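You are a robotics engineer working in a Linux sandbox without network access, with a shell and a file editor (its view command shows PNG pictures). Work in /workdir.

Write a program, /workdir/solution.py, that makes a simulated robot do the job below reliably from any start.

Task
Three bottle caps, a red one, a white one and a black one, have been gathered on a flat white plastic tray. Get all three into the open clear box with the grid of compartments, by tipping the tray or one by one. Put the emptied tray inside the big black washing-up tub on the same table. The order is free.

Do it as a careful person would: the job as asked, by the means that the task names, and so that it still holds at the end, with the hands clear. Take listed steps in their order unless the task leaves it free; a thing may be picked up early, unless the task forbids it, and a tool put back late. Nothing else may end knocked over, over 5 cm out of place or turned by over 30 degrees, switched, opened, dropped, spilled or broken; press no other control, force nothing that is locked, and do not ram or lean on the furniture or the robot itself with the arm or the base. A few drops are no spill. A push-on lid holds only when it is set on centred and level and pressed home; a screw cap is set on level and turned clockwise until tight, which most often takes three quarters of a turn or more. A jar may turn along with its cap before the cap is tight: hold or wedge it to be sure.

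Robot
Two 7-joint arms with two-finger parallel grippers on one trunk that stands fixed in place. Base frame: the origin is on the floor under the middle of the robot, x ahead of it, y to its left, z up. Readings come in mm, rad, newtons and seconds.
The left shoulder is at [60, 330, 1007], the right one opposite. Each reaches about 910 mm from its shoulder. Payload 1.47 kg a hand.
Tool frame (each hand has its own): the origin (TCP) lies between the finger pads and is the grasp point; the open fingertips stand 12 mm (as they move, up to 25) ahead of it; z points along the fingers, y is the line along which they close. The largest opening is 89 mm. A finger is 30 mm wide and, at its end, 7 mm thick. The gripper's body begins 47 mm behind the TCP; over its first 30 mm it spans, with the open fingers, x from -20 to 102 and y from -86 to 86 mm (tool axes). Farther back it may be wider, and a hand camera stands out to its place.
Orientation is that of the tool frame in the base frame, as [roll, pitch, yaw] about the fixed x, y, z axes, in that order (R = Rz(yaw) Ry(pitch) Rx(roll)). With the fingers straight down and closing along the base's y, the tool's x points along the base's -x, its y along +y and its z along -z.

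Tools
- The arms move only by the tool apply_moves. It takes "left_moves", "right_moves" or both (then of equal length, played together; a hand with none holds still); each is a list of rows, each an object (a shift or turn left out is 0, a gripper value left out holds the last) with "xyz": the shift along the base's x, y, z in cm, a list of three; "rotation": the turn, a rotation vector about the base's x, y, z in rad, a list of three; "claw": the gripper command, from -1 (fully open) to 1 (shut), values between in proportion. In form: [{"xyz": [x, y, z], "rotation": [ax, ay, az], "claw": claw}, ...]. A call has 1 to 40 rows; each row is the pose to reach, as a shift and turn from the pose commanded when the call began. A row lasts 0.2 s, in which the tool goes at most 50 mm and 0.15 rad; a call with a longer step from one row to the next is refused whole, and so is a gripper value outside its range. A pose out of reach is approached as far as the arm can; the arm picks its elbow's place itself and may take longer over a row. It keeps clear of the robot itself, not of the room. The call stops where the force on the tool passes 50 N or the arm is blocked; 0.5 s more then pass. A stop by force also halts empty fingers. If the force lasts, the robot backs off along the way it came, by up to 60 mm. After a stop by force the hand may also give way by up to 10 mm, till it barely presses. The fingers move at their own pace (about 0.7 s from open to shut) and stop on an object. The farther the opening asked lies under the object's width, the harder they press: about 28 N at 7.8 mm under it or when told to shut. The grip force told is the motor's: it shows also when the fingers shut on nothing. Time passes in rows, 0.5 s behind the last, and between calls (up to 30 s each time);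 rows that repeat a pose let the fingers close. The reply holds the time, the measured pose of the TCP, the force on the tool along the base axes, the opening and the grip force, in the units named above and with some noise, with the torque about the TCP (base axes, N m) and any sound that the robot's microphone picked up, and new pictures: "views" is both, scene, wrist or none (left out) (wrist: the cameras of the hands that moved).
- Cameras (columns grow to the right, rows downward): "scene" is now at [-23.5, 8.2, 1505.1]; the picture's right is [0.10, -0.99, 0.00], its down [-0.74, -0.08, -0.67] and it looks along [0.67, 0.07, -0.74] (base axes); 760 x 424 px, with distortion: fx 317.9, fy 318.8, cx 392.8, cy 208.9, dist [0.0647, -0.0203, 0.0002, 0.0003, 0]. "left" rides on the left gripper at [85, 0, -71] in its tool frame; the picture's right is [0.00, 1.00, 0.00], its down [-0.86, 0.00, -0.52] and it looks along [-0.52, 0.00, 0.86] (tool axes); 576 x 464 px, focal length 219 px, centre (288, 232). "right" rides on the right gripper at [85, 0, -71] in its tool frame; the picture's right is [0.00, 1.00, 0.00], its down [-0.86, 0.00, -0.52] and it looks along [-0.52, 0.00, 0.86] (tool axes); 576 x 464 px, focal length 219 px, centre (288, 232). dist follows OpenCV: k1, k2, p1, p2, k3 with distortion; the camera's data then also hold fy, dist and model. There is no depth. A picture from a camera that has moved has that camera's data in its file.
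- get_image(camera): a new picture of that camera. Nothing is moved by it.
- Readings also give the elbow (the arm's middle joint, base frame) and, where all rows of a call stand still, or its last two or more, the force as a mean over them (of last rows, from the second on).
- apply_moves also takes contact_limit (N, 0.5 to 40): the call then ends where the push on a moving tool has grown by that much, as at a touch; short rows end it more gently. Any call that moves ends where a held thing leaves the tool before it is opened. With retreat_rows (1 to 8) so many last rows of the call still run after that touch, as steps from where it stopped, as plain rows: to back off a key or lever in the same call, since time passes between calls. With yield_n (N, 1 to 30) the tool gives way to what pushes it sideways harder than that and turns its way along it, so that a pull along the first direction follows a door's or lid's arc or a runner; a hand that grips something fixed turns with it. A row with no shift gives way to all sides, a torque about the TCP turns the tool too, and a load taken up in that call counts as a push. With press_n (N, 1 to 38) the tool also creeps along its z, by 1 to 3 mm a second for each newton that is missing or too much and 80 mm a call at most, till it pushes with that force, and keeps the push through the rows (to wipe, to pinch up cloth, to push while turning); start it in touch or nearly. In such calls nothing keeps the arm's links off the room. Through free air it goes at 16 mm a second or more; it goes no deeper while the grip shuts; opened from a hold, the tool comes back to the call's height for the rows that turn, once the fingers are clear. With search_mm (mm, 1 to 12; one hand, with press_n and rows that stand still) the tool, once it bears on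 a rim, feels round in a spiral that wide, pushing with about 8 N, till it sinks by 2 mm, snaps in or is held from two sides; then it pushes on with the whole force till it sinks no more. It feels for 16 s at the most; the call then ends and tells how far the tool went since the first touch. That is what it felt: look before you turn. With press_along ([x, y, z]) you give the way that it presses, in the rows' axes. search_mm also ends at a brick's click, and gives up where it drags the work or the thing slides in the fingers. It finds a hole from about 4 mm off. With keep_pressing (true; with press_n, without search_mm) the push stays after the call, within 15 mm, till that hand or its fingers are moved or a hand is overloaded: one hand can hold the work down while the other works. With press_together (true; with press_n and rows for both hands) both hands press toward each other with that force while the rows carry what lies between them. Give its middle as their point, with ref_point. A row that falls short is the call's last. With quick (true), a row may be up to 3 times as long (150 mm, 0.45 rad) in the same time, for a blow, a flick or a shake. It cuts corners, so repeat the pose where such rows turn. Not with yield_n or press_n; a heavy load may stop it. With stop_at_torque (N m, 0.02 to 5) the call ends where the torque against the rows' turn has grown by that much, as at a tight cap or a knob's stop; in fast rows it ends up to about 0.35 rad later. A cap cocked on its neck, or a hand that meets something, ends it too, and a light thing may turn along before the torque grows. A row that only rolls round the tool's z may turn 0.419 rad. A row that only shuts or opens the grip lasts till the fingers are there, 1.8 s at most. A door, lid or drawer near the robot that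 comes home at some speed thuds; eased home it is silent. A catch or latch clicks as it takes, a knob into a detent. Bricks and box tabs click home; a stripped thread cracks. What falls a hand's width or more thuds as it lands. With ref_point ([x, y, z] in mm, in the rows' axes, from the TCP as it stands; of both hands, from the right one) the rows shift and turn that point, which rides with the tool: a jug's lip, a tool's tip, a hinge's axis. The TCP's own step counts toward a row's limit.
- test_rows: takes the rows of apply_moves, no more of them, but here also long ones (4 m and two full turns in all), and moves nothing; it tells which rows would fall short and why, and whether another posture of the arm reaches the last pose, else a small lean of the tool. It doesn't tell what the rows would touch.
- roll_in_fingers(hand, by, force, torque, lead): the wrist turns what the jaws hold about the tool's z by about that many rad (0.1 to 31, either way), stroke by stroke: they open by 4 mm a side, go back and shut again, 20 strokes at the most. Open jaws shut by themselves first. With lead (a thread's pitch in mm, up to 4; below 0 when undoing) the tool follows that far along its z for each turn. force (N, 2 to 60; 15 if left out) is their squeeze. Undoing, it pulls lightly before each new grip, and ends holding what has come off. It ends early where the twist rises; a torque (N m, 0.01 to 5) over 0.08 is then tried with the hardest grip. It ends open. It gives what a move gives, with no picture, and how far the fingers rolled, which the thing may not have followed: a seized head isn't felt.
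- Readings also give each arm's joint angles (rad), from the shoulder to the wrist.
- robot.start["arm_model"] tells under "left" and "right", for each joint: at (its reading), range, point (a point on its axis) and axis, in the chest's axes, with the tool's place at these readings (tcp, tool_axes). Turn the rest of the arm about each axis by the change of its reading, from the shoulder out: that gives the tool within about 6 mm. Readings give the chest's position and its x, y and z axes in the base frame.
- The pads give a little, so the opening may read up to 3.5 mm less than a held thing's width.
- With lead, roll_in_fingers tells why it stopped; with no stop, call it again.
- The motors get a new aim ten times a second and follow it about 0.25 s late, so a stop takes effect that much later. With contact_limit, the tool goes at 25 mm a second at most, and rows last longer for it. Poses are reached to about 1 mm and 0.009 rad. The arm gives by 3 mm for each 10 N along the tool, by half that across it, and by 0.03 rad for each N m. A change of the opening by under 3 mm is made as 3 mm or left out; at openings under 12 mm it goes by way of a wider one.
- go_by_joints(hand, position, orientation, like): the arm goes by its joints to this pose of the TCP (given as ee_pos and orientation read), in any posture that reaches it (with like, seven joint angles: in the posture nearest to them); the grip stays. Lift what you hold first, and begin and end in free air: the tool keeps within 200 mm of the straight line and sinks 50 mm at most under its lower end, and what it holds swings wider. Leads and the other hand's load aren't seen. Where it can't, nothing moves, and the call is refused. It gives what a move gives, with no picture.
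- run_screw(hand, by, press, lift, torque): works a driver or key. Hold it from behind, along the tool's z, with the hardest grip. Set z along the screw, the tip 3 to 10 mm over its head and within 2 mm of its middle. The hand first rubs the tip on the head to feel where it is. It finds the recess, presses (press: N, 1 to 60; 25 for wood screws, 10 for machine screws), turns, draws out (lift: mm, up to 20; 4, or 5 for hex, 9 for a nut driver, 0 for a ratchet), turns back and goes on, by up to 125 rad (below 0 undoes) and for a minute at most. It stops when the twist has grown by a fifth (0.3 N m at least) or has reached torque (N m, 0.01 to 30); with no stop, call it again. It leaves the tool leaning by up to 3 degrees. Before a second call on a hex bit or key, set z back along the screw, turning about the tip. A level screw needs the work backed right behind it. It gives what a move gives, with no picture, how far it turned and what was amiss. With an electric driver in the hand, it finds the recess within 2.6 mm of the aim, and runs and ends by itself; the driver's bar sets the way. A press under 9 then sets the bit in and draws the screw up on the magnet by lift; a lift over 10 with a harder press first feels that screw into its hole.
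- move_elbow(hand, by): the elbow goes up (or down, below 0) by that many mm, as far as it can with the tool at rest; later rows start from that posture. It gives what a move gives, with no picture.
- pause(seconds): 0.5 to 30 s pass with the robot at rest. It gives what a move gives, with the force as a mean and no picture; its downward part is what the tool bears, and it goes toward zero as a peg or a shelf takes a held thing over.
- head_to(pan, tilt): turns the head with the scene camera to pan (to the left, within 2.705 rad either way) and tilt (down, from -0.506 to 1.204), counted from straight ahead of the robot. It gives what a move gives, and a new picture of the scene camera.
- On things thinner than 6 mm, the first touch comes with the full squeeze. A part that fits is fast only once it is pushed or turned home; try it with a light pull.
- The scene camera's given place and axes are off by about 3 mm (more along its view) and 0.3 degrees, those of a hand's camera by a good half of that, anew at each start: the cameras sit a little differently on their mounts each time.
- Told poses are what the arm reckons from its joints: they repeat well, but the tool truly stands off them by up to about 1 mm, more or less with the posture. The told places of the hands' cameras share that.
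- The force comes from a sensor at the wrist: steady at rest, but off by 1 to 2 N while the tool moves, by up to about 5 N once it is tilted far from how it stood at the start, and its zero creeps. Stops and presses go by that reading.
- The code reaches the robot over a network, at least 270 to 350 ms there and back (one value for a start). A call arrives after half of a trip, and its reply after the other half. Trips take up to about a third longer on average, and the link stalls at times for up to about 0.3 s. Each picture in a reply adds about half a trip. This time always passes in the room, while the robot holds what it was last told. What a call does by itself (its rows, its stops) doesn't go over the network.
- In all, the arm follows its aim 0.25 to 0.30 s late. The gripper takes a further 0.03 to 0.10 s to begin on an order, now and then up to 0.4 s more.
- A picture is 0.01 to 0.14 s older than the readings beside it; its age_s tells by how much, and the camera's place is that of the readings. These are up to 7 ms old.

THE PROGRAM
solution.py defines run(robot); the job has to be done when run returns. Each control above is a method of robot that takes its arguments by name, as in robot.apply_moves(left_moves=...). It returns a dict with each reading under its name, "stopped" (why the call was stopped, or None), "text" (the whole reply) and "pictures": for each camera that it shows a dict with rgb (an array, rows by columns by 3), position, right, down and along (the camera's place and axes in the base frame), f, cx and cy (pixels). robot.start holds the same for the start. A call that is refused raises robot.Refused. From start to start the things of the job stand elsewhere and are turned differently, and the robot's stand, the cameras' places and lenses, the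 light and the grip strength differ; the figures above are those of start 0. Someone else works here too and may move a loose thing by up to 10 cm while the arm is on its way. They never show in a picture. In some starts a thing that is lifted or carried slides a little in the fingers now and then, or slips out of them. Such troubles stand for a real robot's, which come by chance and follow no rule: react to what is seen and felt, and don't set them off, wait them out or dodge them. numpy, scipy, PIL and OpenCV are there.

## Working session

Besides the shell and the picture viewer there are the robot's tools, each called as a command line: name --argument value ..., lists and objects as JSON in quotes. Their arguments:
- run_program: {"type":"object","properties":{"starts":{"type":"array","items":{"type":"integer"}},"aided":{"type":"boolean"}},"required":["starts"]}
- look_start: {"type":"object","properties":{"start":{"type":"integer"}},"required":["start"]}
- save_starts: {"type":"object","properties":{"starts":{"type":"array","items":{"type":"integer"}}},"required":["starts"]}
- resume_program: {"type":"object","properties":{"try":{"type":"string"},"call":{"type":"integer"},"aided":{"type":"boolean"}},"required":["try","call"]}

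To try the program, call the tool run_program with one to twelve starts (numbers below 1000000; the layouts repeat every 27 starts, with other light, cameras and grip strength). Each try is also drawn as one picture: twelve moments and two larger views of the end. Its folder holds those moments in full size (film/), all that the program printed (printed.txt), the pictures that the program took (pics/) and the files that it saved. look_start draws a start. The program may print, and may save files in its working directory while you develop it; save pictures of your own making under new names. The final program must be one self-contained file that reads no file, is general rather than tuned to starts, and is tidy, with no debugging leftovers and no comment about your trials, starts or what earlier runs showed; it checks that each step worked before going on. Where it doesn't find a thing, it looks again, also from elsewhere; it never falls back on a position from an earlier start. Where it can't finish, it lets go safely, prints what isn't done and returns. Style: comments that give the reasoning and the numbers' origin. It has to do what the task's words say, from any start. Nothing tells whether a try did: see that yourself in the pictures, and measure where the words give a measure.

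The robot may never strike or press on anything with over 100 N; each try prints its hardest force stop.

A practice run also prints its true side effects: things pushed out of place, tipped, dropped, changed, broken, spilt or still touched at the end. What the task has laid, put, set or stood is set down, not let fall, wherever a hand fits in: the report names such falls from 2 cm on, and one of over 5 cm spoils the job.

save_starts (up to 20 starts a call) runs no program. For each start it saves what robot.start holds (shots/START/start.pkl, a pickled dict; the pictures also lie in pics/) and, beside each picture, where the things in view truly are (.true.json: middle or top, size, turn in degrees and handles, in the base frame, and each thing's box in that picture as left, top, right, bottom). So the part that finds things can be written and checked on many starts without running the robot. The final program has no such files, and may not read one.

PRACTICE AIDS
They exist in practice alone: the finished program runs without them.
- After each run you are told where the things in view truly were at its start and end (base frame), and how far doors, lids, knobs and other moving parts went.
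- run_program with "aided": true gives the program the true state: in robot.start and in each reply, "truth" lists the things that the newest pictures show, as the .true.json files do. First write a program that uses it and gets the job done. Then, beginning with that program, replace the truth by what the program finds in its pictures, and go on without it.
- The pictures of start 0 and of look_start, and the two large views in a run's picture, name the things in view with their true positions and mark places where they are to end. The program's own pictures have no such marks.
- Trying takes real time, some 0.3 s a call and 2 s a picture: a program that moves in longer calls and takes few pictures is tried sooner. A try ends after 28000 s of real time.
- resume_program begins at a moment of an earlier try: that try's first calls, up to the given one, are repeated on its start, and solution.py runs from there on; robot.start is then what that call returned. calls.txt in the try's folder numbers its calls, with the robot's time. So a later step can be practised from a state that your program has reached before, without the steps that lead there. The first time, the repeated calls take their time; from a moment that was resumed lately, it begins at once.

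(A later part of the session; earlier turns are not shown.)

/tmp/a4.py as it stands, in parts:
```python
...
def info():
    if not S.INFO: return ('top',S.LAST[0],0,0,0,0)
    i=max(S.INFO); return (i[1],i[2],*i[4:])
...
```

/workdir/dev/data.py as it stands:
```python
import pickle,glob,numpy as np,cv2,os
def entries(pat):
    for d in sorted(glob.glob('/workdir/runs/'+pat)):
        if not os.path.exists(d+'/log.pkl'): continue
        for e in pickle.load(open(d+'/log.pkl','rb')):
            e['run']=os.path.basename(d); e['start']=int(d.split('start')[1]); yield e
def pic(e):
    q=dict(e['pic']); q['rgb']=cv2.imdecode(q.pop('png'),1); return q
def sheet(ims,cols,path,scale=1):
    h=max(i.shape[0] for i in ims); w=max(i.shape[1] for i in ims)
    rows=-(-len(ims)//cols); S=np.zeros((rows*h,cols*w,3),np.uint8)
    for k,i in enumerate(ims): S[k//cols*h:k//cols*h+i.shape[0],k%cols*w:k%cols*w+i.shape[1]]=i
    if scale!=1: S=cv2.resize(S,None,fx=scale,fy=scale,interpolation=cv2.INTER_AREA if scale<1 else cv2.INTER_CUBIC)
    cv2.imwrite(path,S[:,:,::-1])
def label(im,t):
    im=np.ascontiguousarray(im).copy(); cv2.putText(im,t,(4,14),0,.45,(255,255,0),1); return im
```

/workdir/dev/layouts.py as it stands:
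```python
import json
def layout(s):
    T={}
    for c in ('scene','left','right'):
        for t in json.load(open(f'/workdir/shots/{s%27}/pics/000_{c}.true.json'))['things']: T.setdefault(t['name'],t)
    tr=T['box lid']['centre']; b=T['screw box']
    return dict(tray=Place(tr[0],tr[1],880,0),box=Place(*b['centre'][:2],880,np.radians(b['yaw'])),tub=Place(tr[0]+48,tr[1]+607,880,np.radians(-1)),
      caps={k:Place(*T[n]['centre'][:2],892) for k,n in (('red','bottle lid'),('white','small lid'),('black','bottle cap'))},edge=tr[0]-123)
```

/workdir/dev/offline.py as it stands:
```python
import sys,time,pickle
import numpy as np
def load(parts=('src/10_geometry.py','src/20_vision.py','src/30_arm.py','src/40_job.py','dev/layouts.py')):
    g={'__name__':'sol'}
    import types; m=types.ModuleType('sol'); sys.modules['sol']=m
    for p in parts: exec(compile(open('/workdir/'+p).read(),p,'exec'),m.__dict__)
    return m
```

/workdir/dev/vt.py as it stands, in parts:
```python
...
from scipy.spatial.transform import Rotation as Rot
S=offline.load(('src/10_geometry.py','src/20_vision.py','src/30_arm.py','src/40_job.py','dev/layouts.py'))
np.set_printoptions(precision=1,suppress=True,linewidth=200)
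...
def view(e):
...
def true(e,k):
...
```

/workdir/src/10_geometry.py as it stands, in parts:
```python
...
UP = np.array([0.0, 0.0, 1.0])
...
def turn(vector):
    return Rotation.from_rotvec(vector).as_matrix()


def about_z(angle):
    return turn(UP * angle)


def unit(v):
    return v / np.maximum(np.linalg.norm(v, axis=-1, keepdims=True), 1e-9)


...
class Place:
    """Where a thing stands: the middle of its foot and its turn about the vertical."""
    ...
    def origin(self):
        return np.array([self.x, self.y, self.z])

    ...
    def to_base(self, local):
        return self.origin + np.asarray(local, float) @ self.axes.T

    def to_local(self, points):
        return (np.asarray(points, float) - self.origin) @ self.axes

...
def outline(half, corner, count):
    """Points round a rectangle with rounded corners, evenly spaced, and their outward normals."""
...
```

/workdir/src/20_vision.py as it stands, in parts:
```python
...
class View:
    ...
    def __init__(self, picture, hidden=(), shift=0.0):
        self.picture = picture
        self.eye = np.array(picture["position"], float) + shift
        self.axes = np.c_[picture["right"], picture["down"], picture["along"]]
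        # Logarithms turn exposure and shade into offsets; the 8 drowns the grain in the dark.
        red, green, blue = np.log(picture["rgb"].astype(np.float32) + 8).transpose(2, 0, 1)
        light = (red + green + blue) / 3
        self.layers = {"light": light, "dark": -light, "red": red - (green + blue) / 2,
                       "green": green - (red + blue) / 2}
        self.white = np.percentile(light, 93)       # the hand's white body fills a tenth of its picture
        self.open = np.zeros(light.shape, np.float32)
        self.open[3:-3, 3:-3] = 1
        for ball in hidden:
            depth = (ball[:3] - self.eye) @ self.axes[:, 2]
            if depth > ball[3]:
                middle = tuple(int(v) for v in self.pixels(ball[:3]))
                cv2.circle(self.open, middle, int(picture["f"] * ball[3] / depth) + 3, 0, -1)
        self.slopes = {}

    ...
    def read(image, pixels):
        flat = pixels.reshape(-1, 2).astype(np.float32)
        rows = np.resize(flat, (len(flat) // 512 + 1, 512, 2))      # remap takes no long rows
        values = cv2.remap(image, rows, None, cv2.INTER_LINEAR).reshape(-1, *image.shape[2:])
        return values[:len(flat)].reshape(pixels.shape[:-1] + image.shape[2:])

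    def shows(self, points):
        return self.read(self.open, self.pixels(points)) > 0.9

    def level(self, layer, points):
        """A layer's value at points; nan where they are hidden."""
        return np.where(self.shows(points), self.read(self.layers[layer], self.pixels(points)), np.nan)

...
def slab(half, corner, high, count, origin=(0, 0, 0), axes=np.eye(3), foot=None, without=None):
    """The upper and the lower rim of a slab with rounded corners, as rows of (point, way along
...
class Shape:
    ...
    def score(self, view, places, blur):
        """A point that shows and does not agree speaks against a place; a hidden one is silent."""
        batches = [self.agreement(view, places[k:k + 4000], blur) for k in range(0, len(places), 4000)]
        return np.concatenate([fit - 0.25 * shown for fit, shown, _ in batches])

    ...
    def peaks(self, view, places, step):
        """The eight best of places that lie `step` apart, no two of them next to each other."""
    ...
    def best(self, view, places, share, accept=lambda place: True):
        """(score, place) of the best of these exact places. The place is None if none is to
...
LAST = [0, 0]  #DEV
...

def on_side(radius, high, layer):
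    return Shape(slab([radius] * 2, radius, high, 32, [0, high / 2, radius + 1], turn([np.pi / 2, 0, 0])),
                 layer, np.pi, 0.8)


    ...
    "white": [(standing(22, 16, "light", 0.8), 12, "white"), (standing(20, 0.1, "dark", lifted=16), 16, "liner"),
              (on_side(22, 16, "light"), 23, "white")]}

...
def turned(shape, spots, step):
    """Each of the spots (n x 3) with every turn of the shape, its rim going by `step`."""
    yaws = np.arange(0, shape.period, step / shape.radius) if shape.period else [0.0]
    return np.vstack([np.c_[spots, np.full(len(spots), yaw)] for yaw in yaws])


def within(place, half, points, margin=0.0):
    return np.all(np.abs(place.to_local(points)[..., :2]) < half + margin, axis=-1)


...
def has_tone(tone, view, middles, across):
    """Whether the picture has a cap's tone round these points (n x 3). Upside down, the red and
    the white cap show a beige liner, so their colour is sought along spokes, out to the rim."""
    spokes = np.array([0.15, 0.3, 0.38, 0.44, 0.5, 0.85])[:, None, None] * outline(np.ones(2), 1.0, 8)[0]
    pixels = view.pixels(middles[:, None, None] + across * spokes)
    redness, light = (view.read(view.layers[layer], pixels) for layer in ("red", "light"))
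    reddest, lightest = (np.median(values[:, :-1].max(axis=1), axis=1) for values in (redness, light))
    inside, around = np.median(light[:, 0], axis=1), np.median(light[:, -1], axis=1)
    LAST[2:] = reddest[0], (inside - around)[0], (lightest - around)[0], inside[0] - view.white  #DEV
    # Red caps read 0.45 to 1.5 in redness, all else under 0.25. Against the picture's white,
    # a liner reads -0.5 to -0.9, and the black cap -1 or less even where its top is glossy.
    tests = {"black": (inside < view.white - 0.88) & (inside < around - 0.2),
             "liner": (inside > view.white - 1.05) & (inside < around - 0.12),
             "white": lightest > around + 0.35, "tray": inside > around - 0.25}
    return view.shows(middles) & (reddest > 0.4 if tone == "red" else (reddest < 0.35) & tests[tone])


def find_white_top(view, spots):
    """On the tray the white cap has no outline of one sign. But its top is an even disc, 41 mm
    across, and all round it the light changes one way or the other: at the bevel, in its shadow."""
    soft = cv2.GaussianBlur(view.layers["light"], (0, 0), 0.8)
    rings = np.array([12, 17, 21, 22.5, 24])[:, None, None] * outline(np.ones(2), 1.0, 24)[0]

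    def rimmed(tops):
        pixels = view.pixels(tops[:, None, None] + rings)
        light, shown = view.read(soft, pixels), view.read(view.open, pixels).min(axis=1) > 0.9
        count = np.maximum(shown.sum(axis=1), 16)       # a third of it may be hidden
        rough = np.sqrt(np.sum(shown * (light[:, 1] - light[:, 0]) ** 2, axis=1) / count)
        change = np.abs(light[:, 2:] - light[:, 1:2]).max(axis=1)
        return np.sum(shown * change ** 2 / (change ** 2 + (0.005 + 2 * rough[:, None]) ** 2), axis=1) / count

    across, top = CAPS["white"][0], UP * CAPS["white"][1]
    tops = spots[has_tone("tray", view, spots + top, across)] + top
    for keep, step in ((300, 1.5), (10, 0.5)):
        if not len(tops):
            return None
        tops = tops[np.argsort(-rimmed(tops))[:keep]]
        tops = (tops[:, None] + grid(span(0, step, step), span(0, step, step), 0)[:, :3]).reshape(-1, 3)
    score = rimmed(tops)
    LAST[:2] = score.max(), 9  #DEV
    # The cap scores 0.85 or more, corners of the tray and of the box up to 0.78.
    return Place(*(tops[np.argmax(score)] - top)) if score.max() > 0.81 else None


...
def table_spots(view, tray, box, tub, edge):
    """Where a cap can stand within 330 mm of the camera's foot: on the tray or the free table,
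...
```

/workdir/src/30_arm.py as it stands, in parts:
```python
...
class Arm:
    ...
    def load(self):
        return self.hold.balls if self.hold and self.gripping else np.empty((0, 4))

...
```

View /tmp/o.png

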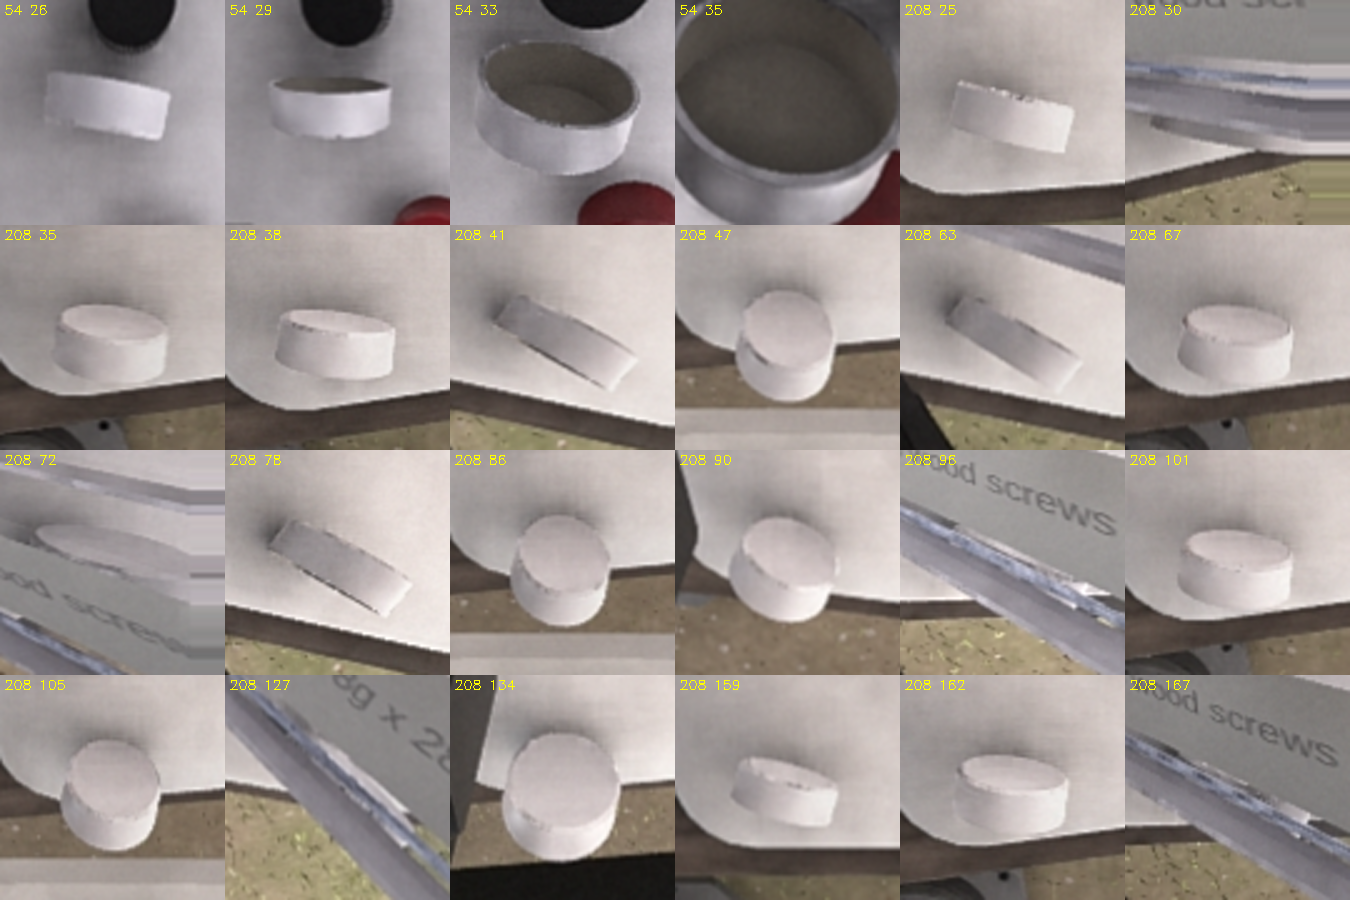

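```bash
cd /workdir; cat > /tmp/c2.py <<'E'
import sys; sys.path.insert(0,'/workdir/dev')
from vt import *
from dataclasses import dataclass
from multiprocessing import Pool
np_=np
def drum(radius,high):
    rims=S.on_side(radius,high,'light').rims
    return rims
def seams(radius,high,count=32):
    top,normal=S.outline(np.array([radius]*2,float),radius,count)
    a=normal@S.about_z(np.pi/count).T; b=normal@S.about_z(-np.pi/count).T
    rows=np.concatenate([np.stack([top+S.UP*h,S.UP+0*a,a,b],axis=1) for h in np.linspace(0,high,6)[1:-1]])
    rows=rows@S.turn([np.pi/2,0,0]).T; rows[:,0]+=[0,high/2,radius+1]
    return rows
FAINT=float(sys.argv[1]); HP=float(sys.argv[2])
class U(S.Shape):
    def agreement(self, view, places, blur, faint=0.12, parts=()):
        faint=faint*FAINT
        points, along, face, side = self.rims.transpose(1, 0, 2)
        axes = S.turn(places[:, 3:] * S.UP)
        eye = np.einsum("ni,nij->nj", view.eye - places[:, :3], axes)
        sense = (np.sign(eye @ face.T - np.sum(face * points, axis=1)) - np.sign(eye @ side.T - np.sum(side * points, axis=1))) / 2
        which, k = np.nonzero(sense)
        at = places[which, :3] + np.einsum("nij,nj->ni", axes[which], points[k])
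        pixels = view.pixels(at)
        way = S.unit(view.pixels(at + np.einsum("nij,nj->ni", axes[which], along[k])) - pixels)
        slope = view.read(view.slope(self.layer, blur), pixels)
        if HP: slope=slope-view.read(view.slope(self.layer, blur*HP), pixels)/HP
        inward = np.abs(slope[:, 0] * way[:, 1] - slope[:, 1] * way[:, 0])
        fit = inward**2 / (np.sum(slope ** 2, axis=1) + min(faint,.05) ** 2)
        shown = view.read(view.open, pixels)
        return [np.bincount(which, weights, len(places)) for weights in (fit * shown, shown, None)]
sh=U(np.concatenate([S.on_side(22,16,'light').rims,seams(22,16)]),'light',np.pi,0.)
def one(e):
    v=view(e); tray,box,tub,edge=(true(e,k) for k in('tray','box','tub','edge'))
    spots=S.table_spots(v,tray,box,tub,edge); spots=spots[spots[:,2]>885]
    mid=spots+S.UP*23
    spots=spots[v.shows(mid)&(v.level('light',mid)>v.white-.6)]
    if not len(spots): return None
    t=time.process_time()
    s,p=sh.best(v,sh.peaks(v,S.turned(sh,spots,6),4.),.7)
    if p is None: return None
    T=e['truth'].get('small lid'); 
    return e['run'],e['n'],round(S.LAST[0],2),round(S.LAST[1],2),p.origin.round().tolist(),round(np.degrees(p.yaw)),T and round(np.hypot(p.x-T['centre'][0],p.y-T['centre'][1]),1),round(time.process_time()-t,1)
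E=pickle.load(open('/tmp/side.pkl','rb'))
for r in Pool(2).map(one,E): print(r)
E
time python3 /tmp/c2.py 0.15 0
```

```text
('014_start54', 26, np.float64(0.87), np.float64(1.0), [613.0, -262.0, 892.0], 86, np.float64(3.2), 1.2)
('014_start54', 29, np.float64(0.85), np.float64(1.0), [616.0, -263.0, 892.0], 88, np.float64(3.9), 1.6)
('014_start54', 33, np.float64(0.65), np.float64(0.97), [574.0, -243.0, 892.0], 38, np.float64(44.2), 1.3)
('014_start54', 35, np.float64(0.7), np.float64(1.0), [600.0, -264.0, 892.0], 79, np.float64(12.3), 0.4)
('021_start208', 25, np.float64(0.82), np.float64(1.0), [588.0, -384.0, 892.0], 72, np.float64(1.1), 1.1)
('021_start208', 30, np.float64(0.77), np.float64(1.0), [597.0, -328.0, 892.0], 187, np.float64(57.0), 0.1)
('021_start208', 35, np.float64(0.89), np.float64(1.0), [587.0, -384.0, 892.0], 69, np.float64(2.4), 1.2)
('021_start208', 38, np.float64(0.93), np.float64(1.0), [587.0, -385.0, 892.0], 71, np.float64(1.9), 0.9)
('021_start208', 41, np.float64(0.85), np.float64(1.0), [590.0, -376.0, 892.0], 75, np.float64(8.8), 0.4)
('021_start208', 47, np.float64(0.85), np.float64(0.85), [585.0, -384.0, 892.0], 90, np.float64(4.0), 0.8)
None
None
('021_start208', 63, np.float64(0.9), np.float64(1.0), [591.0, -375.0, 892.0], 72, np.float64(9.8), 0.3)
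('021_start208', 67, np.float64(0.86), np.float64(1.0), [586.0, -385.0, 892.0], 69, np.float64(2.5), 0.8)
None
None
('021_start208', 78, np.float64(0.88), np.float64(1.0), [590.0, -374.0, 892.0], 75, np.float64(10.6), 0.4)
None
('021_start208', 86, np.float64(0.87), np.float64(0.89), [585.0, -383.0, 892.0], 76, np.float64(4.0), 0.9)
('021_start208', 90, np.float64(0.85), np.float64(1.0), [586.0, -384.0, 892.0], 70, np.float64(2.8), 0.9)
('021_start208', 96, np.float64(0.68), np.float64(0.85), [575.0, -352.0, 892.0], 58, np.float64(35.7), 0.1)
('021_start208', 101, np.float64(0.86), np.float64(1.0), [586.0, -384.0, 892.0], 71, np.float64(2.8), 1.3)
('021_start208', 105, np.float64(0.82), np.float64(0.84), [588.0, -384.0, 892.0], 106, np.float64(1.1), 1.4)
('021_start208', 110, np.float64(0.8), np.float64(1.0), [700.0, -411.0, 892.0], 104, np.float64(113.8), 1.3)
('021_start208', 113, np.float64(0.79), np.float64(0.9), [698.0, -412.0, 892.0], 145, np.float64(112.2), 0.8)
('021_start208', 127, np.float64(0.74), np.float64(1.0), [595.0, -325.0, 892.0], 69, np.float64(60.7), 0.1)
('021_start208', 134, np.float64(0.9), np.float64(1.0), [585.0, -384.0, 892.0], 77, np.float64(4.0), 1.3)
('021_start208', 137, np.float64(0.66), np.float64(1.0), [758.0, -407.0, 892.0], 88, np.float64(170.2), 0.7)
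None
('021_start208', 159, np.float64(0.9), np.float64(1.0), [588.0, -384.0, 892.0], 72, np.float64(1.6), 1.8)
('021_start208', 162, np.float64(0.82), np.float64(1.0), [586.0, -385.0, 892.0], 69, np.float64(2.8), 1.8)
('021_start208', 167, np.float64(0.74), np.float64(0.84), [590.0, -342.0, 892.0], 64, np.float64(42.6), 0.1)
('021_start208', 171, np.float64(0.8), np.float64(1.0), [587.0, -384.0, 892.0], 70, np.float64(2.5), 1.4)
('021_start208', 174, np.float64(0.91), np.float64(1.0), [588.0, -385.0, 892.0], 70, np.float64(1.5), 1.6)
('021_start208', 177, np.float64(0.83), np.float64(0.86), [588.0, -384.0, 892.0], 98, np.float64(1.1), 1.8)
('021_start208', 180, np.float64(0.9), np.float64(1.0), [587.0, -383.0, 892.0], 75, np.float64(2.7), 1.2)
('021_start208', 183, np.float64(0.87), np.float64(1.0), [590.0, -374.0, 892.0], 75, np.float64(10.8), 0.7)
('021_start208', 190, np.float64(0.59), np.float64(1.0), [758.0, -376.0, 892.0], 90, np.float64(169.4), 0.4)
('021_start208', 196, np.float64(0.64), np.float64(1.0), [570.0, -320.0, 892.0], 42, np.float64(68.1), 0.0)
None
None
('021_start208', 206, np.float64(0.83), np.float64(1.0), [592.0, -403.0, 892.0], 76, np.float64(2.1), 1.7)
('021_start208', 209, np.float64(0.83), np.float64(1.0), [592.0, -402.0, 892.0], 76, np.float64(2.8), 1.7)
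('021_start208', 224, np.float64(0.84), np.float64(1.0), [592.0, -403.0, 892.0], 76, np.float64(2.2), 1.2)
('021_start208', 231, np.float64(0.79), np.float64(1.0), [592.0, -403.0, 892.0], 77, np.float64(2.3), 0.8)
('021_start208', 238, np.float64(0.82), np.float64(1.0), [592.0, -403.0, 892.0], 76, np.float64(2.5), 0.8)
('021_start208', 245, np.float64(0.81), np.float64(1.0), [592.0, -403.0, 892.0], 76, np.float64(2.3), 0.8)
real	0m20.059s
user	0m38.362s
sys	0m1.015s
```

```bash
cd /workdir; cat > /tmp/c3.py <<'E'
# peaks of the unsigned drum on positives and negatives; stores per-point data
import sys; sys.path.insert(0,'/workdir/dev')
sys.argv=[sys.argv[0],'0.15','0']
exec(open('/tmp/c2.py').read().split('def one(e)')[0])
def one(e):
    v=view(e); tray,box,tub,edge=(true(e,k) for k in('tray','box','tub','edge'))
    spots=S.table_spots(v,tray,box,tub,edge); spots=spots[spots[:,2]>885]
    mid=spots+S.UP*23
    spots=spots[v.shows(mid)&(v.level('light',mid)>v.white-.6)]
    if not len(spots): return e,[]
    return e,list(sh.peaks(v,S.turned(sh,spots,6),4.))
E=pickle.load(open('/tmp/side.pkl','rb'))
N=[]
for pat in('011*','012*','014*','015*','017*','020*','021*'):
    for e in entries(pat):
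        if e['cam']!='right' or e['why'][0]!='look_down_at' or 'small lid' not in e['truth'] or 'box lid' not in e['truth'] or 'screw box' not in e['truth']: continue
        if e['start'] in(200,) and e['run'][:3]=='020': continue
        T=e['truth']['small lid']
        if not S.within(true(e,'tray'),S.TRAY_HALF,np.array(T['centre'],float)): N.append(e)
print(len(N))
pickle.dump(Pool(2).map(one,E+N),open('/tmp/pk.pkl','wb'))
E
time python3 /tmp/c3.py
```

```text
95
real	1m26.040s
user	2m44.112s
sys	0m4.763s
```

```bash
cd /workdir; cat > /tmp/c4.py <<'E'
import sys; sys.path.insert(0,'/workdir/dev')
sys.argv=[sys.argv[0],'0.15','0']
exec(open('/tmp/c2.py').read().split('def one(e)')[0])
P=pickle.load(open('/tmp/pk.pkl','rb'))
def pts(v,place):
    points, along, face, side = sh.rims.transpose(1, 0, 2); pl=S.Place(*place); eye=pl.to_local(v.eye)
    sense=(np.sign(((eye-points)*face).sum(1))-np.sign(((eye-points)*side).sum(1)))/2; k=np.nonzero(sense)[0]
    at=pl.to_base(points[k]); px=v.pixels(at); way=S.unit(v.pixels(at+along[k]@pl.axes.T)-px)
    out=[]
    for b in(1.,2.,3.):
        sl=v.read(v.slope('light',b),px); out.append((sense[k]*(sl[:,0]*way[:,1]-sl[:,1]*way[:,0]),(sl*way).sum(1)))
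    return np.array(out),v.read(v.open,px),px
rows=[]
for e,pk in P:
    v=view(e); T=e['truth']['small lid']; c=np.array(T['centre'],float)
    for p in pk:
        o,shown,px=pts(v,p)
        if shown.mean()<.8: continue
        d=np.hypot(*(p[:2]-c[:2])); pos=d<5 and T.get('tilt')==90
        if not pos and d<45: continue
        rows.append((pos,e['run'],e['n'],o[...,shown>.9],v.level('light',p[:3]+[0,0,23])-v.white,p,np.linalg.norm(v.eye-p[:3])))
pickle.dump(rows,open('/tmp/rows.pkl','wb'))
E
python3 /tmp/c4.py; cat > /tmp/c5.py <<'E'
import pickle,numpy as np
rows=pickle.load(open('/tmp/rows.pkl','rb'))
def stat(name,f):
    best={}
    for r in rows:
        k=(r[0],r[1],r[2]); best[k]=max(best.get(k,-9),f(r[3]))
    p=np.sort([v for k,v in best.items() if k[0]]); n=np.sort([v for k,v in best.items() if not k[0]])[::-1]
    print(name,len(p),'pos',np.percentile(p,[0,10,25,50]).round(2),'neg',len(n),n[:5].round(2),'kept over max neg',(p>n[0]).sum(),'over 3rd',(p>n[2]).sum())
for faint in(.01,.018,.03,.05):
  for k in(1,2,3):
    stat(f'faint {faint} pow {k}',lambda o:np.mean((o[0,0]**2/(o[0,0]**2+o[0,1]**2+faint**2))**k))
for faint in(.005,.01,.018):
  for w in(2,4,8):
    stat(f'faint {faint} w {w}',lambda o:np.mean((o[0,0]**2/(o[0,0]**2+w*o[0,1]**2+faint**2))))
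for faint in(.005,.01,.018):
  for w in(1,2,4):
    def f(o):
        a,b=o[0]-o[2]/3; return np.mean(a*a/(a*a+w*b*b+faint**2))
    stat(f'HP faint {faint} w {w}',f)
E
python3 /tmp/c5.py
```

```text
faint 0.01 pow 1 24 pos [0.82 0.83 0.85 0.87] neg 112 [0.91 0.86 0.86 0.84 0.84] kept over max neg 4 over 3rd 15
faint 0.01 pow 2 24 pos [0.76 0.76 0.78 0.81] neg 112 [0.85 0.79 0.77 0.76 0.75] kept over max neg 4 over 3rd 20
faint 0.01 pow 3 24 pos [0.71 0.71 0.73 0.76] neg 112 [0.8  0.74 0.7  0.7  0.68] kept over max neg 5 over 3rd 24
faint 0.018 pow 1 24 pos [0.79 0.81 0.83 0.85] neg 112 [0.89 0.83 0.81 0.8  0.79] kept over max neg 5 over 3rd 22
faint 0.018 pow 2 24 pos [0.71 0.74 0.75 0.78] neg 112 [0.82 0.74 0.71 0.7  0.7 ] kept over max neg 5 over 3rd 24
faint 0.018 pow 3 24 pos [0.66 0.68 0.69 0.73] neg 112 [0.77 0.68 0.64 0.64 0.64] kept over max neg 5 over 3rd 24
faint 0.03 pow 1 24 pos [0.74 0.77 0.79 0.81] neg 112 [0.86 0.78 0.77 0.75 0.75] kept over max neg 5 over 3rd 22
faint 0.03 pow 2 24 pos [0.65 0.68 0.69 0.72] neg 112 [0.78 0.68 0.65 0.65 0.63] kept over max neg 4 over 3rd 23
faint 0.03 pow 3 24 pos [0.59 0.6  0.63 0.67] neg 112 [0.72 0.61 0.58 0.57 0.57] kept over max neg 6 over 3rd 24
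faint 0.05 pow 1 24 pos [0.67 0.7  0.71 0.76] neg 112 [0.82 0.71 0.7  0.69 0.69] kept over max neg 2 over 3rd 20
faint 0.05 pow 2 24 pos [0.56 0.57 0.59 0.63] neg 112 [0.7  0.6  0.59 0.57 0.57] kept over max neg 2 over 3rd 18
faint 0.05 pow 3 24 pos [0.47 0.49 0.51 0.55] neg 112 [0.63 0.54 0.52 0.51 0.5 ] kept over max neg 3 over 3rd 15
faint 0.005 w 2 24 pos [0.79 0.8  0.81 0.83] neg 112 [0.87 0.87 0.82 0.81 0.8 ] kept over max neg 5 over 3rd 17
faint 0.005 w 4 24 pos [0.72 0.74 0.76 0.78] neg 112 [0.81 0.81 0.76 0.74 0.74] kept over max neg 7 over 3rd 17
faint 0.005 w 8 24 pos [0.65 0.66 0.69 0.71] neg 112 [0.74 0.72 0.7  0.66 0.66] kept over max neg 9 over 3rd 14
faint 0.01 w 2 24 pos [0.78 0.79 0.8  0.83] neg 112 [0.86 0.83 0.81 0.79 0.78] kept over max neg 5 over 3rd 16
faint 0.01 w 4 24 pos [0.72 0.73 0.75 0.77] neg 112 [0.8  0.78 0.76 0.73 0.7 ] kept over max neg 7 over 3rd 16
faint 0.01 w 8 24 pos [0.65 0.66 0.68 0.7 ] neg 112 [0.72 0.71 0.69 0.66 0.62] kept over max neg 9 over 3rd 15
faint 0.018 w 2 24 pos [0.76 0.77 0.79 0.81] neg 112 [0.85 0.79 0.76 0.76 0.75] kept over max neg 5 over 3rd 23
faint 0.018 w 4 24 pos [0.71 0.71 0.73 0.75] neg 112 [0.79 0.74 0.71 0.7  0.68] kept over max neg 7 over 3rd 24
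faint 0.018 w 8 24 pos [0.64 0.65 0.67 0.7 ] neg 112 [0.71 0.67 0.65 0.64 0.59] kept over max neg 9 over 3rd 21
HP faint 0.005 w 1 24 pos [0.83 0.84 0.85 0.86] neg 112 [0.86 0.79 0.78 0.73 0.72] kept over max neg 15 over 3rd 24
HP faint 0.005 w 2 24 pos [0.78 0.79 0.81 0.82] neg 112 [0.78 0.73 0.72 0.67 0.65] kept over max neg 22 over 3rd 24
HP faint 0.005 w 4 24 pos [0.7  0.72 0.75 0.77] neg 112 [0.7  0.66 0.65 0.6  0.58] kept over max neg 24 over 3rd 24
HP faint 0.01 w 1 24 pos [0.82 0.82 0.83 0.85] neg 112 [0.85 0.76 0.76 0.72 0.7 ] kept over max neg 12 over 3rd 24
HP faint 0.01 w 2 24 pos [0.76 0.77 0.79 0.81] neg 112 [0.78 0.71 0.7  0.66 0.63] kept over max neg 20 over 3rd 24
HP faint 0.01 w 4 24 pos [0.69 0.71 0.74 0.76] neg 112 [0.68 0.64 0.63 0.59 0.57] kept over max neg 24 over 3rd 24
HP faint 0.018 w 1 24 pos [0.77 0.78 0.8  0.82] neg 112 [0.83 0.72 0.72 0.69 0.67] kept over max neg 8 over 3rd 24
HP faint 0.018 w 2 24 pos [0.72 0.74 0.77 0.79] neg 112 [0.76 0.67 0.67 0.64 0.62] kept over max neg 19 over 3rd 24
HP faint 0.018 w 4 24 pos [0.66 0.68 0.72 0.74] neg 112 [0.67 0.62 0.6  0.57 0.56] kept over max neg 22 over 3rd 24
```

```bash
cd /workdir; cp -r src /tmp/src_before_side; python3 - <<'E'
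p='src/20_vision.py'; s=open(p).read()
def rep(a,b):
    global s
    assert s.count(a)==1,(a,s.count(a)); s=s.replace(a,b)
rep('''                       "green": green - (red + blue) / 2}
''','''                       "green": green - (red + blue) / 2,
                       # Faint, sharp edges, magnified and rid of soft shadows.
                       "crisp": 12 * (light - cv2.GaussianBlur(light, (0, 0), 3))}
''')
rep('''        shown = view.read(view.open, pixels)
        return [np.bincount''','''        if self.layer == "crisp":       # of either sign; the high power keeps chance down
            fit = fit ** 4
        shown = view.read(view.open, pixels)
        return [np.bincount''')
rep('''def on_side(radius, high, layer):
    return Shape(slab([radius] * 2, radius, high, 32, [0, high / 2, radius + 1], turn([np.pi / 2, 0, 0])),
                 layer, np.pi, 0.8)
''','''def on_side(radius, high, layer, least=0.8):
    """Seen edge-on, its two rims are just two lines. So the seams between the facets of its wall
    are added, which close the outline."""
    rims = slab([radius] * 2, radius, high, 32)
    foot, _, _, out = rims[32:].transpose(1, 0, 2)
    seams = [np.stack([foot + UP * high * k, UP + 0 * foot, out @ about_z(-np.pi / 32), out @ about_z(np.pi / 32)], 1)
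             for k in (0.2, 0.4, 0.6, 0.8)]
    rims = np.concatenate([rims, *seams]) @ turn([np.pi / 2, 0, 0]).T
    rims[:, 0] += [0, high / 2, radius + 1]
    return Shape(rims, layer, np.pi, least)
''')
open(p,'w').write(s)
E
cat > /tmp/c6.py <<'E'
import sys; sys.path.insert(0,'/workdir/dev')
from vt import *
from multiprocessing import Pool
sh=S.on_side(22,16,'crisp',0.)
def one(e):
    v=view(e); tray,box,tub,edge=(true(e,k) for k in('tray','box','tub','edge'))
    spots=S.table_spots(v,tray,box,tub,edge); spots=spots[spots[:,2]>885]
    mid=spots+S.UP*23
    spots=spots[v.shows(mid)&(v.level('light',mid)>v.white-.6)]
    if not len(spots): return None
    t=time.process_time()
    s,p=sh.best(v,sh.peaks(v,S.turned(sh,spots,8),4.),.7)
    if p is None: return None
    T=e['truth'].get('small lid'); 
    return round(float(S.LAST[0]),2),e['run'],e['n'],round(float(S.LAST[1]),2),p.origin.round().tolist(),round(np.degrees(p.yaw)),round(float(np.hypot(p.x-T['centre'][0],p.y-T['centre'][1])),1),round(time.process_time()-t,1),round(float(v.level('light',p.origin+[0,0,23])-v.white),2)
E=[e for e,_ in pickle.load(open('/tmp/pk.pkl','rb'))]
R=[r for r in Pool(2).map(one,E) if r]
for r in sorted(R)[::-1][:45]: print(r)
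E
time python3 /tmp/c6.py
```

```text
(0.87, '021_start208', 38, 1.0, [587.0, -385.0, 892.0], 72, 1.9, 0.8, -0.01)
(0.84, '021_start208', 134, 1.0, [586.0, -384.0, 892.0], 74, 3.6, 0.8, -0.01)
(0.83, '021_start208', 159, 1.0, [588.0, -385.0, 892.0], 74, 1.4, 1.1, 0.01)
(0.82, '021_start208', 174, 1.0, [588.0, -384.0, 892.0], 72, 1.6, 1.5, -0.03)
(0.82, '021_start208', 86, 0.9, [586.0, -384.0, 892.0], 75, 3.4, 1.1, 0.04)
(0.81, '021_start208', 224, 1.0, [592.0, -403.0, 892.0], 76, 2.2, 1.0, 0.08)
(0.81, '021_start208', 47, 0.85, [586.0, -384.0, 892.0], 76, 3.3, 1.0, 0.04)
(0.8, '021_start208', 206, 1.0, [592.0, -403.0, 892.0], 77, 2.1, 0.9, 0.04)
(0.8, '021_start208', 90, 1.0, [586.0, -384.0, 892.0], 71, 2.6, 0.8, 0.06)
(0.8, '021_start208', 35, 1.0, [586.0, -385.0, 892.0], 68, 2.8, 0.9, 0.03)
(0.79, '021_start208', 245, 1.0, [592.0, -403.0, 892.0], 77, 2.3, 1.1, 0.07)
(0.79, '021_start208', 238, 1.0, [592.0, -402.0, 892.0], 77, 2.7, 1.1, 0.04)
(0.79, '021_start208', 209, 1.0, [592.0, -403.0, 892.0], 77, 2.5, 0.8, 0.07)
(0.78, '021_start208', 67, 1.0, [586.0, -385.0, 892.0], 68, 3.0, 0.9, -0.05)
(0.77, '021_start208', 231, 1.0, [592.0, -403.0, 892.0], 79, 2.1, 1.6, 0.05)
(0.77, '021_start208', 180, 1.0, [588.0, -384.0, 892.0], 74, 2.0, 0.5, 0.15)
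(0.77, '014_start54', 29, 1.0, [615.0, -263.0, 892.0], 88, 3.7, 1.2, 0.1)
(0.77, '014_start54', 26, 1.0, [613.0, -263.0, 892.0], 87, 2.7, 0.9, 0.07)
(0.76, '021_start208', 101, 1.0, [586.0, -385.0, 892.0], 70, 2.7, 0.9, 0.02)
(0.75, '021_start208', 105, 1.0, [685.0, -366.0, 892.0], 28, 97.5, 1.3, -1.17)
(0.74, '021_start208', 63, 1.0, [589.0, -381.0, 892.0], 72, 3.6, 0.3, -0.2)
(0.73, '021_start208', 25, 1.0, [588.0, -385.0, 892.0], 72, 1.5, 1.2, -0.03)
(0.72, '021_start208', 177, 0.91, [592.0, -385.0, 892.0], 76, 2.7, 1.0, -0.01)
(0.72, '021_start208', 171, 1.0, [586.0, -385.0, 892.0], 68, 2.9, 0.9, -0.03)
(0.71, '021_start208', 41, 1.0, [588.0, -385.0, 892.0], 71, 1.3, 0.4, -0.15)
(0.7, '021_start208', 30, 1.0, [598.0, -330.0, 892.0], 165, 55.7, 0.1, -0.06)
(0.67, '021_start208', 183, 1.0, [563.0, -408.0, 892.0], 75, 34.9, 0.6, 0.3)
(0.65, '021_start208', 78, 1.0, [563.0, -409.0, 892.0], 74, 35.7, 0.4, 0.31)
(0.63, '021_start209', 93, 1.0, [573.0, -340.0, 892.0], 93, 234.8, 0.9, 0.26)
(0.62, '020_start204', 36, 1.0, [719.0, -376.0, 892.0], 125, 215.2, 0.8, -0.5)
(0.62, '015_start57', 106, 1.0, [597.0, -288.0, 892.0], 146, 178.2, 1.0, -2.7)
(0.61, '021_start209', 100, 1.0, [731.0, -408.0, 892.0], 174, 307.4, 0.5, -0.44)
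(0.6, '021_start208', 162, 1.0, [588.0, -381.0, 892.0], 77, 4.0, 1.1, 0.05)
(0.6, '020_start204', 78, 1.0, [714.0, -220.0, 892.0], 26, 58.7, 1.2, -1.02)
(0.6, '015_start57', 109, 0.91, [564.0, -367.0, 892.0], 162, 143.3, 0.6, 0.16)
(0.6, '014_start54', 140, 0.78, [554.0, -338.0, 892.0], 103, 201.4, 0.6, 0.11)
(0.58, '021_start212', 116, 1.0, [486.0, -272.0, 892.0], 90, 275.3, 0.9, -0.52)
(0.58, '021_start208', 127, 1.0, [600.0, -327.0, 892.0], 96, 58.9, 0.1, 0.19)
(0.58, '020_start201', 100, 1.0, [570.0, -467.0, 892.0], 174, 328.7, 1.3, -0.54)
(0.58, '011_start7', 66, 1.0, [668.0, -196.0, 892.0], 14, 189.2, 1.2, -3.13)
(0.57, '021_start208', 110, 0.75, [632.0, -360.0, 892.0], 14, 49.9, 1.0, -0.32)
(0.57, '014_start56', 124, 0.86, [571.0, -354.0, 892.0], 20, 174.1, 0.3, 0.14)
(0.57, '014_start54', 143, 1.0, [706.0, -325.0, 892.0], 136, 102.9, 0.3, -0.04)
(0.57, '014_start54', 118, 1.0, [550.0, -343.0, 892.0], 171, 168.0, 0.8, 0.13)
(0.56, '021_start208', 167, 0.76, [581.0, -344.0, 892.0], 55, 41.8, 0.1, 0.03)
real	1m8.872s
user	2m12.614s
sys	0m3.255s
```

```bash
cd /workdir; python3 - <<'E'
p='src/20_vision.py'; s=open(p).read()
def rep(a,b):
    global s
    assert s.count(a)==1,(a,s.count(a)); s=s.replace(a,b)
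rep('''              (on_side(22, 16, "light"), 23, "white")]}''','''              (on_side(22, 16, "light"), 23, "white"), (on_side(22, 16, "crisp", 0.72), 23, "tray")]}''')
rep('''"white": lightest > around + 0.35, "tray": inside > around - 0.25}''','''"white": lightest > around + 0.35,
             "tray": (inside > view.white - 0.75) & (inside > around - 0.25)}''')
rep('''    LAST[:2] = score.max(), 9  #DEV
''','''    has_tone("tray", view, tops[np.argmax(score)][None], across)  #DEV
    LAST[:2] = score.max(), 9  #DEV
''')
open(p,'w').write(s)
p='/tmp/a4.py'; s=open(p).read()
rep("return ('top',S.LAST[0],0,0,0,0)","return ('top',S.LAST[0],*S.LAST[2:])")
open(p,'w').write(s)
E
time python3 /tmp/a4.py '011*' '012*' '014*' '015*' '017*' '021*'
```

```text
black cell false b 1 [0.76 0.76] [-0.02 -0.02] [-0.71 -0.71] [-0.39 -0.39] [-0.96 -0.96] [(1, 43)]
black cell miss  3  [(101, 75), (208, 151), (209, 66)]
black cell ok b 16 [0.78 0.98] [-0.09 0.13] [-2.03 -0.51] [-1.50 -0.12] [-3.18 -1.21] 
black table0 false? b 2 [0.92 0.95] [0.08 0.10] [-0.63 -0.58] [-0.54 -0.39] [-1.52 -1.50] [(56, 121), (56, 124)]
black table0 miss  1  [(54, 125)]
black table0 ok b 10 [0.79 0.96] [0.04 0.09] [-0.92 -0.34] [-0.85 -0.24] [-1.85 -1.44] 
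black tray0 false? b 3 [0.82 0.87] [0.15 0.17] [-0.63 -0.27] [-0.57 -0.22] [-1.68 -1.19] [(59, 102), (59, 105), (59, 122)]
black tray0 miss  15  [(1, 10), (54, 43), (81, 91), (81, 93), (101, 34), (107, 15), (208, 41), (208, 59)]
black tray0 ok b 193 [0.88 1.00] [-0.08 0.15] [-1.98 -0.33] [-1.68 -0.28] [-3.60 -1.03] 
black tray180 ok b 25 [0.96 1.00] [0.01 0.17] [-2.98 -2.35] [-1.64 -0.60] [-3.20 -2.53] 
red cell miss  1  [(14, 72)]
red cell ok r 34 [0.82 0.98] [0.58 1.33] [-1.14 0.26] [-0.85 0.26] [-1.54 -0.58] 
red table180 miss  7  [(54, 84), (54, 106), (54, 127), (56, 84), (56, 103), (56, 107), (56, 109)]
red table180 ok r 12 [0.71 0.89] [0.43 0.56] [-0.01 0.44] [0.12 0.51] [-0.79 -0.66] 
red tray0 miss  16  [(54, 11), (54, 35), (54, 65), (56, 53), (81, 65), (81, 91), (208, 30), (208, 41)]
red tray0 ok r 156 [0.80 0.99] [0.59 1.56] [-1.39 1.78] [-0.88 1.92] [-1.71 -0.64] 
red tray90 false? r 10 [0.78 0.92] [0.42 0.61] [-0.40 0.48] [0.22 0.71] [-1.26 -0.70] [(59, 57), (59, 60), (59, 80), (59, 83), (59, 87), (59, 89), (59, 102), (59, 109)]
white cell miss  3  [(1, 59), (210, 76), (213, 79)]
white cell ok top 42 [0.87 1.00] [-0.08 0.11] [-0.09 0.63] [-0.09 0.63] [-0.35 0.15] 
white cell ok ts 1 [0.83 0.83] [-0.05 -0.05] [0.69 0.69] [0.70 0.70] [-0.03 -0.03] 
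white table0 false ts 1 [0.76 0.76] [0.08 0.08] [0.14 0.14] [0.45 0.45] [-0.55 -0.55] [(107, 83)]
white table0 ok top 6 [0.98 1.00] [0.03 0.12] [0.88 1.29] [0.88 1.31] [0.01 0.23] 
white table180 false ts 1 [0.85 0.85] [0.09 0.09] [1.31 1.31] [1.34 1.34] [-0.20 -0.20] [(56, 109)]
white table180 false? w 2 [0.90 0.91] [0.09 0.10] [0.53 0.59] [0.68 0.74] [-0.37 -0.31] [(56, 121), (56, 124)]
white table180 miss  2  [(56, 100), (56, 103)]
white table180 ok top 4 [0.85 0.90] [0.07 0.10] [0.37 0.56] [0.68 1.05] [-0.67 -0.37] 
white table180 ok ts 1 [0.87 0.87] [0.09 0.09] [0.77 0.77] [0.82 0.82] [-0.14 -0.14] 
white table180 ok w 8 [0.89 0.99] [0.10 0.11] [-0.25 2.15] [0.50 2.59] [-0.99 -0.33] 
white table90 false top 1 [0.81 0.81] [0.32 0.32] [0.07 0.07] [0.08 0.08] [-0.42 -0.42] [(54, 35)]
white table90 miss  1  [(54, 33)]
white table90 ok ts 8 [0.77 0.81] [0.02 0.06] [0.18 0.60] [0.18 0.60] [-0.03 0.08] 
white tray0 false ts 1 [0.78 0.78] [-0.00 -0.00] [0.49 0.49] [0.79 0.79] [-0.60 -0.60] [(81, 93)]
white tray0 false? top 4 [0.82 0.88] [0.16 0.17] [0.27 0.39] [0.65 0.84] [-0.63 -0.45] [(59, 83), (59, 102), (59, 105), (59, 125)]
white tray0 false? ts 1 [0.74 0.74] [0.13 0.13] [0.11 0.11] [0.14 0.14] [-0.51 -0.51] [(54, 45)]
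white tray0 false? w 3 [0.97 0.97] [0.17 0.17] [-0.17 0.48] [0.39 0.63] [-0.99 -0.38] [(59, 80), (59, 87), (59, 122)]
white tray0 miss  6  [(59, 33), (57, 75), (81, 28), (200, 15), (208, 16), (212, 12)]
white tray0 ok top 110 [0.81 1.00] [-0.07 0.12] [-0.23 1.35] [-0.19 1.37] [-0.50 0.24] 
white tray180 miss  4  [(56, 53), (56, 55), (56, 74), (56, 86)]
white tray180 ok l 9 [0.81 0.95] [0.10 0.11] [-0.67 -0.42] [-0.16 0.04] [-0.88 -0.49] 
white tray180 ok top 1 [0.83 0.83] [0.10 0.10] [-0.05 -0.05] [0.45 0.45] [-0.64 -0.64] 
white tray90 false ts 1 [0.72 0.72] [0.20 0.20] [0.06 0.06] [0.11 0.11] [-0.29 -0.29] [(208, 167)]
white tray90 false? w 2 [0.98 0.98] [0.15 0.17] [0.53 0.59] [0.71 0.80] [-0.41 -0.34] [(57, 106), (57, 109)]
white tray90 miss  12  [(208, 30), (208, 38), (208, 41), (208, 72), (208, 78), (208, 96), (208, 137), (208, 162)]
white tray90 ok ts 13 [0.72 0.84] [0.06 0.07] [-0.09 0.71] [0.09 0.71] [-0.19 0.09] 
real	6m17.481s
user	11m26.770s
sys	0m52.396s
```

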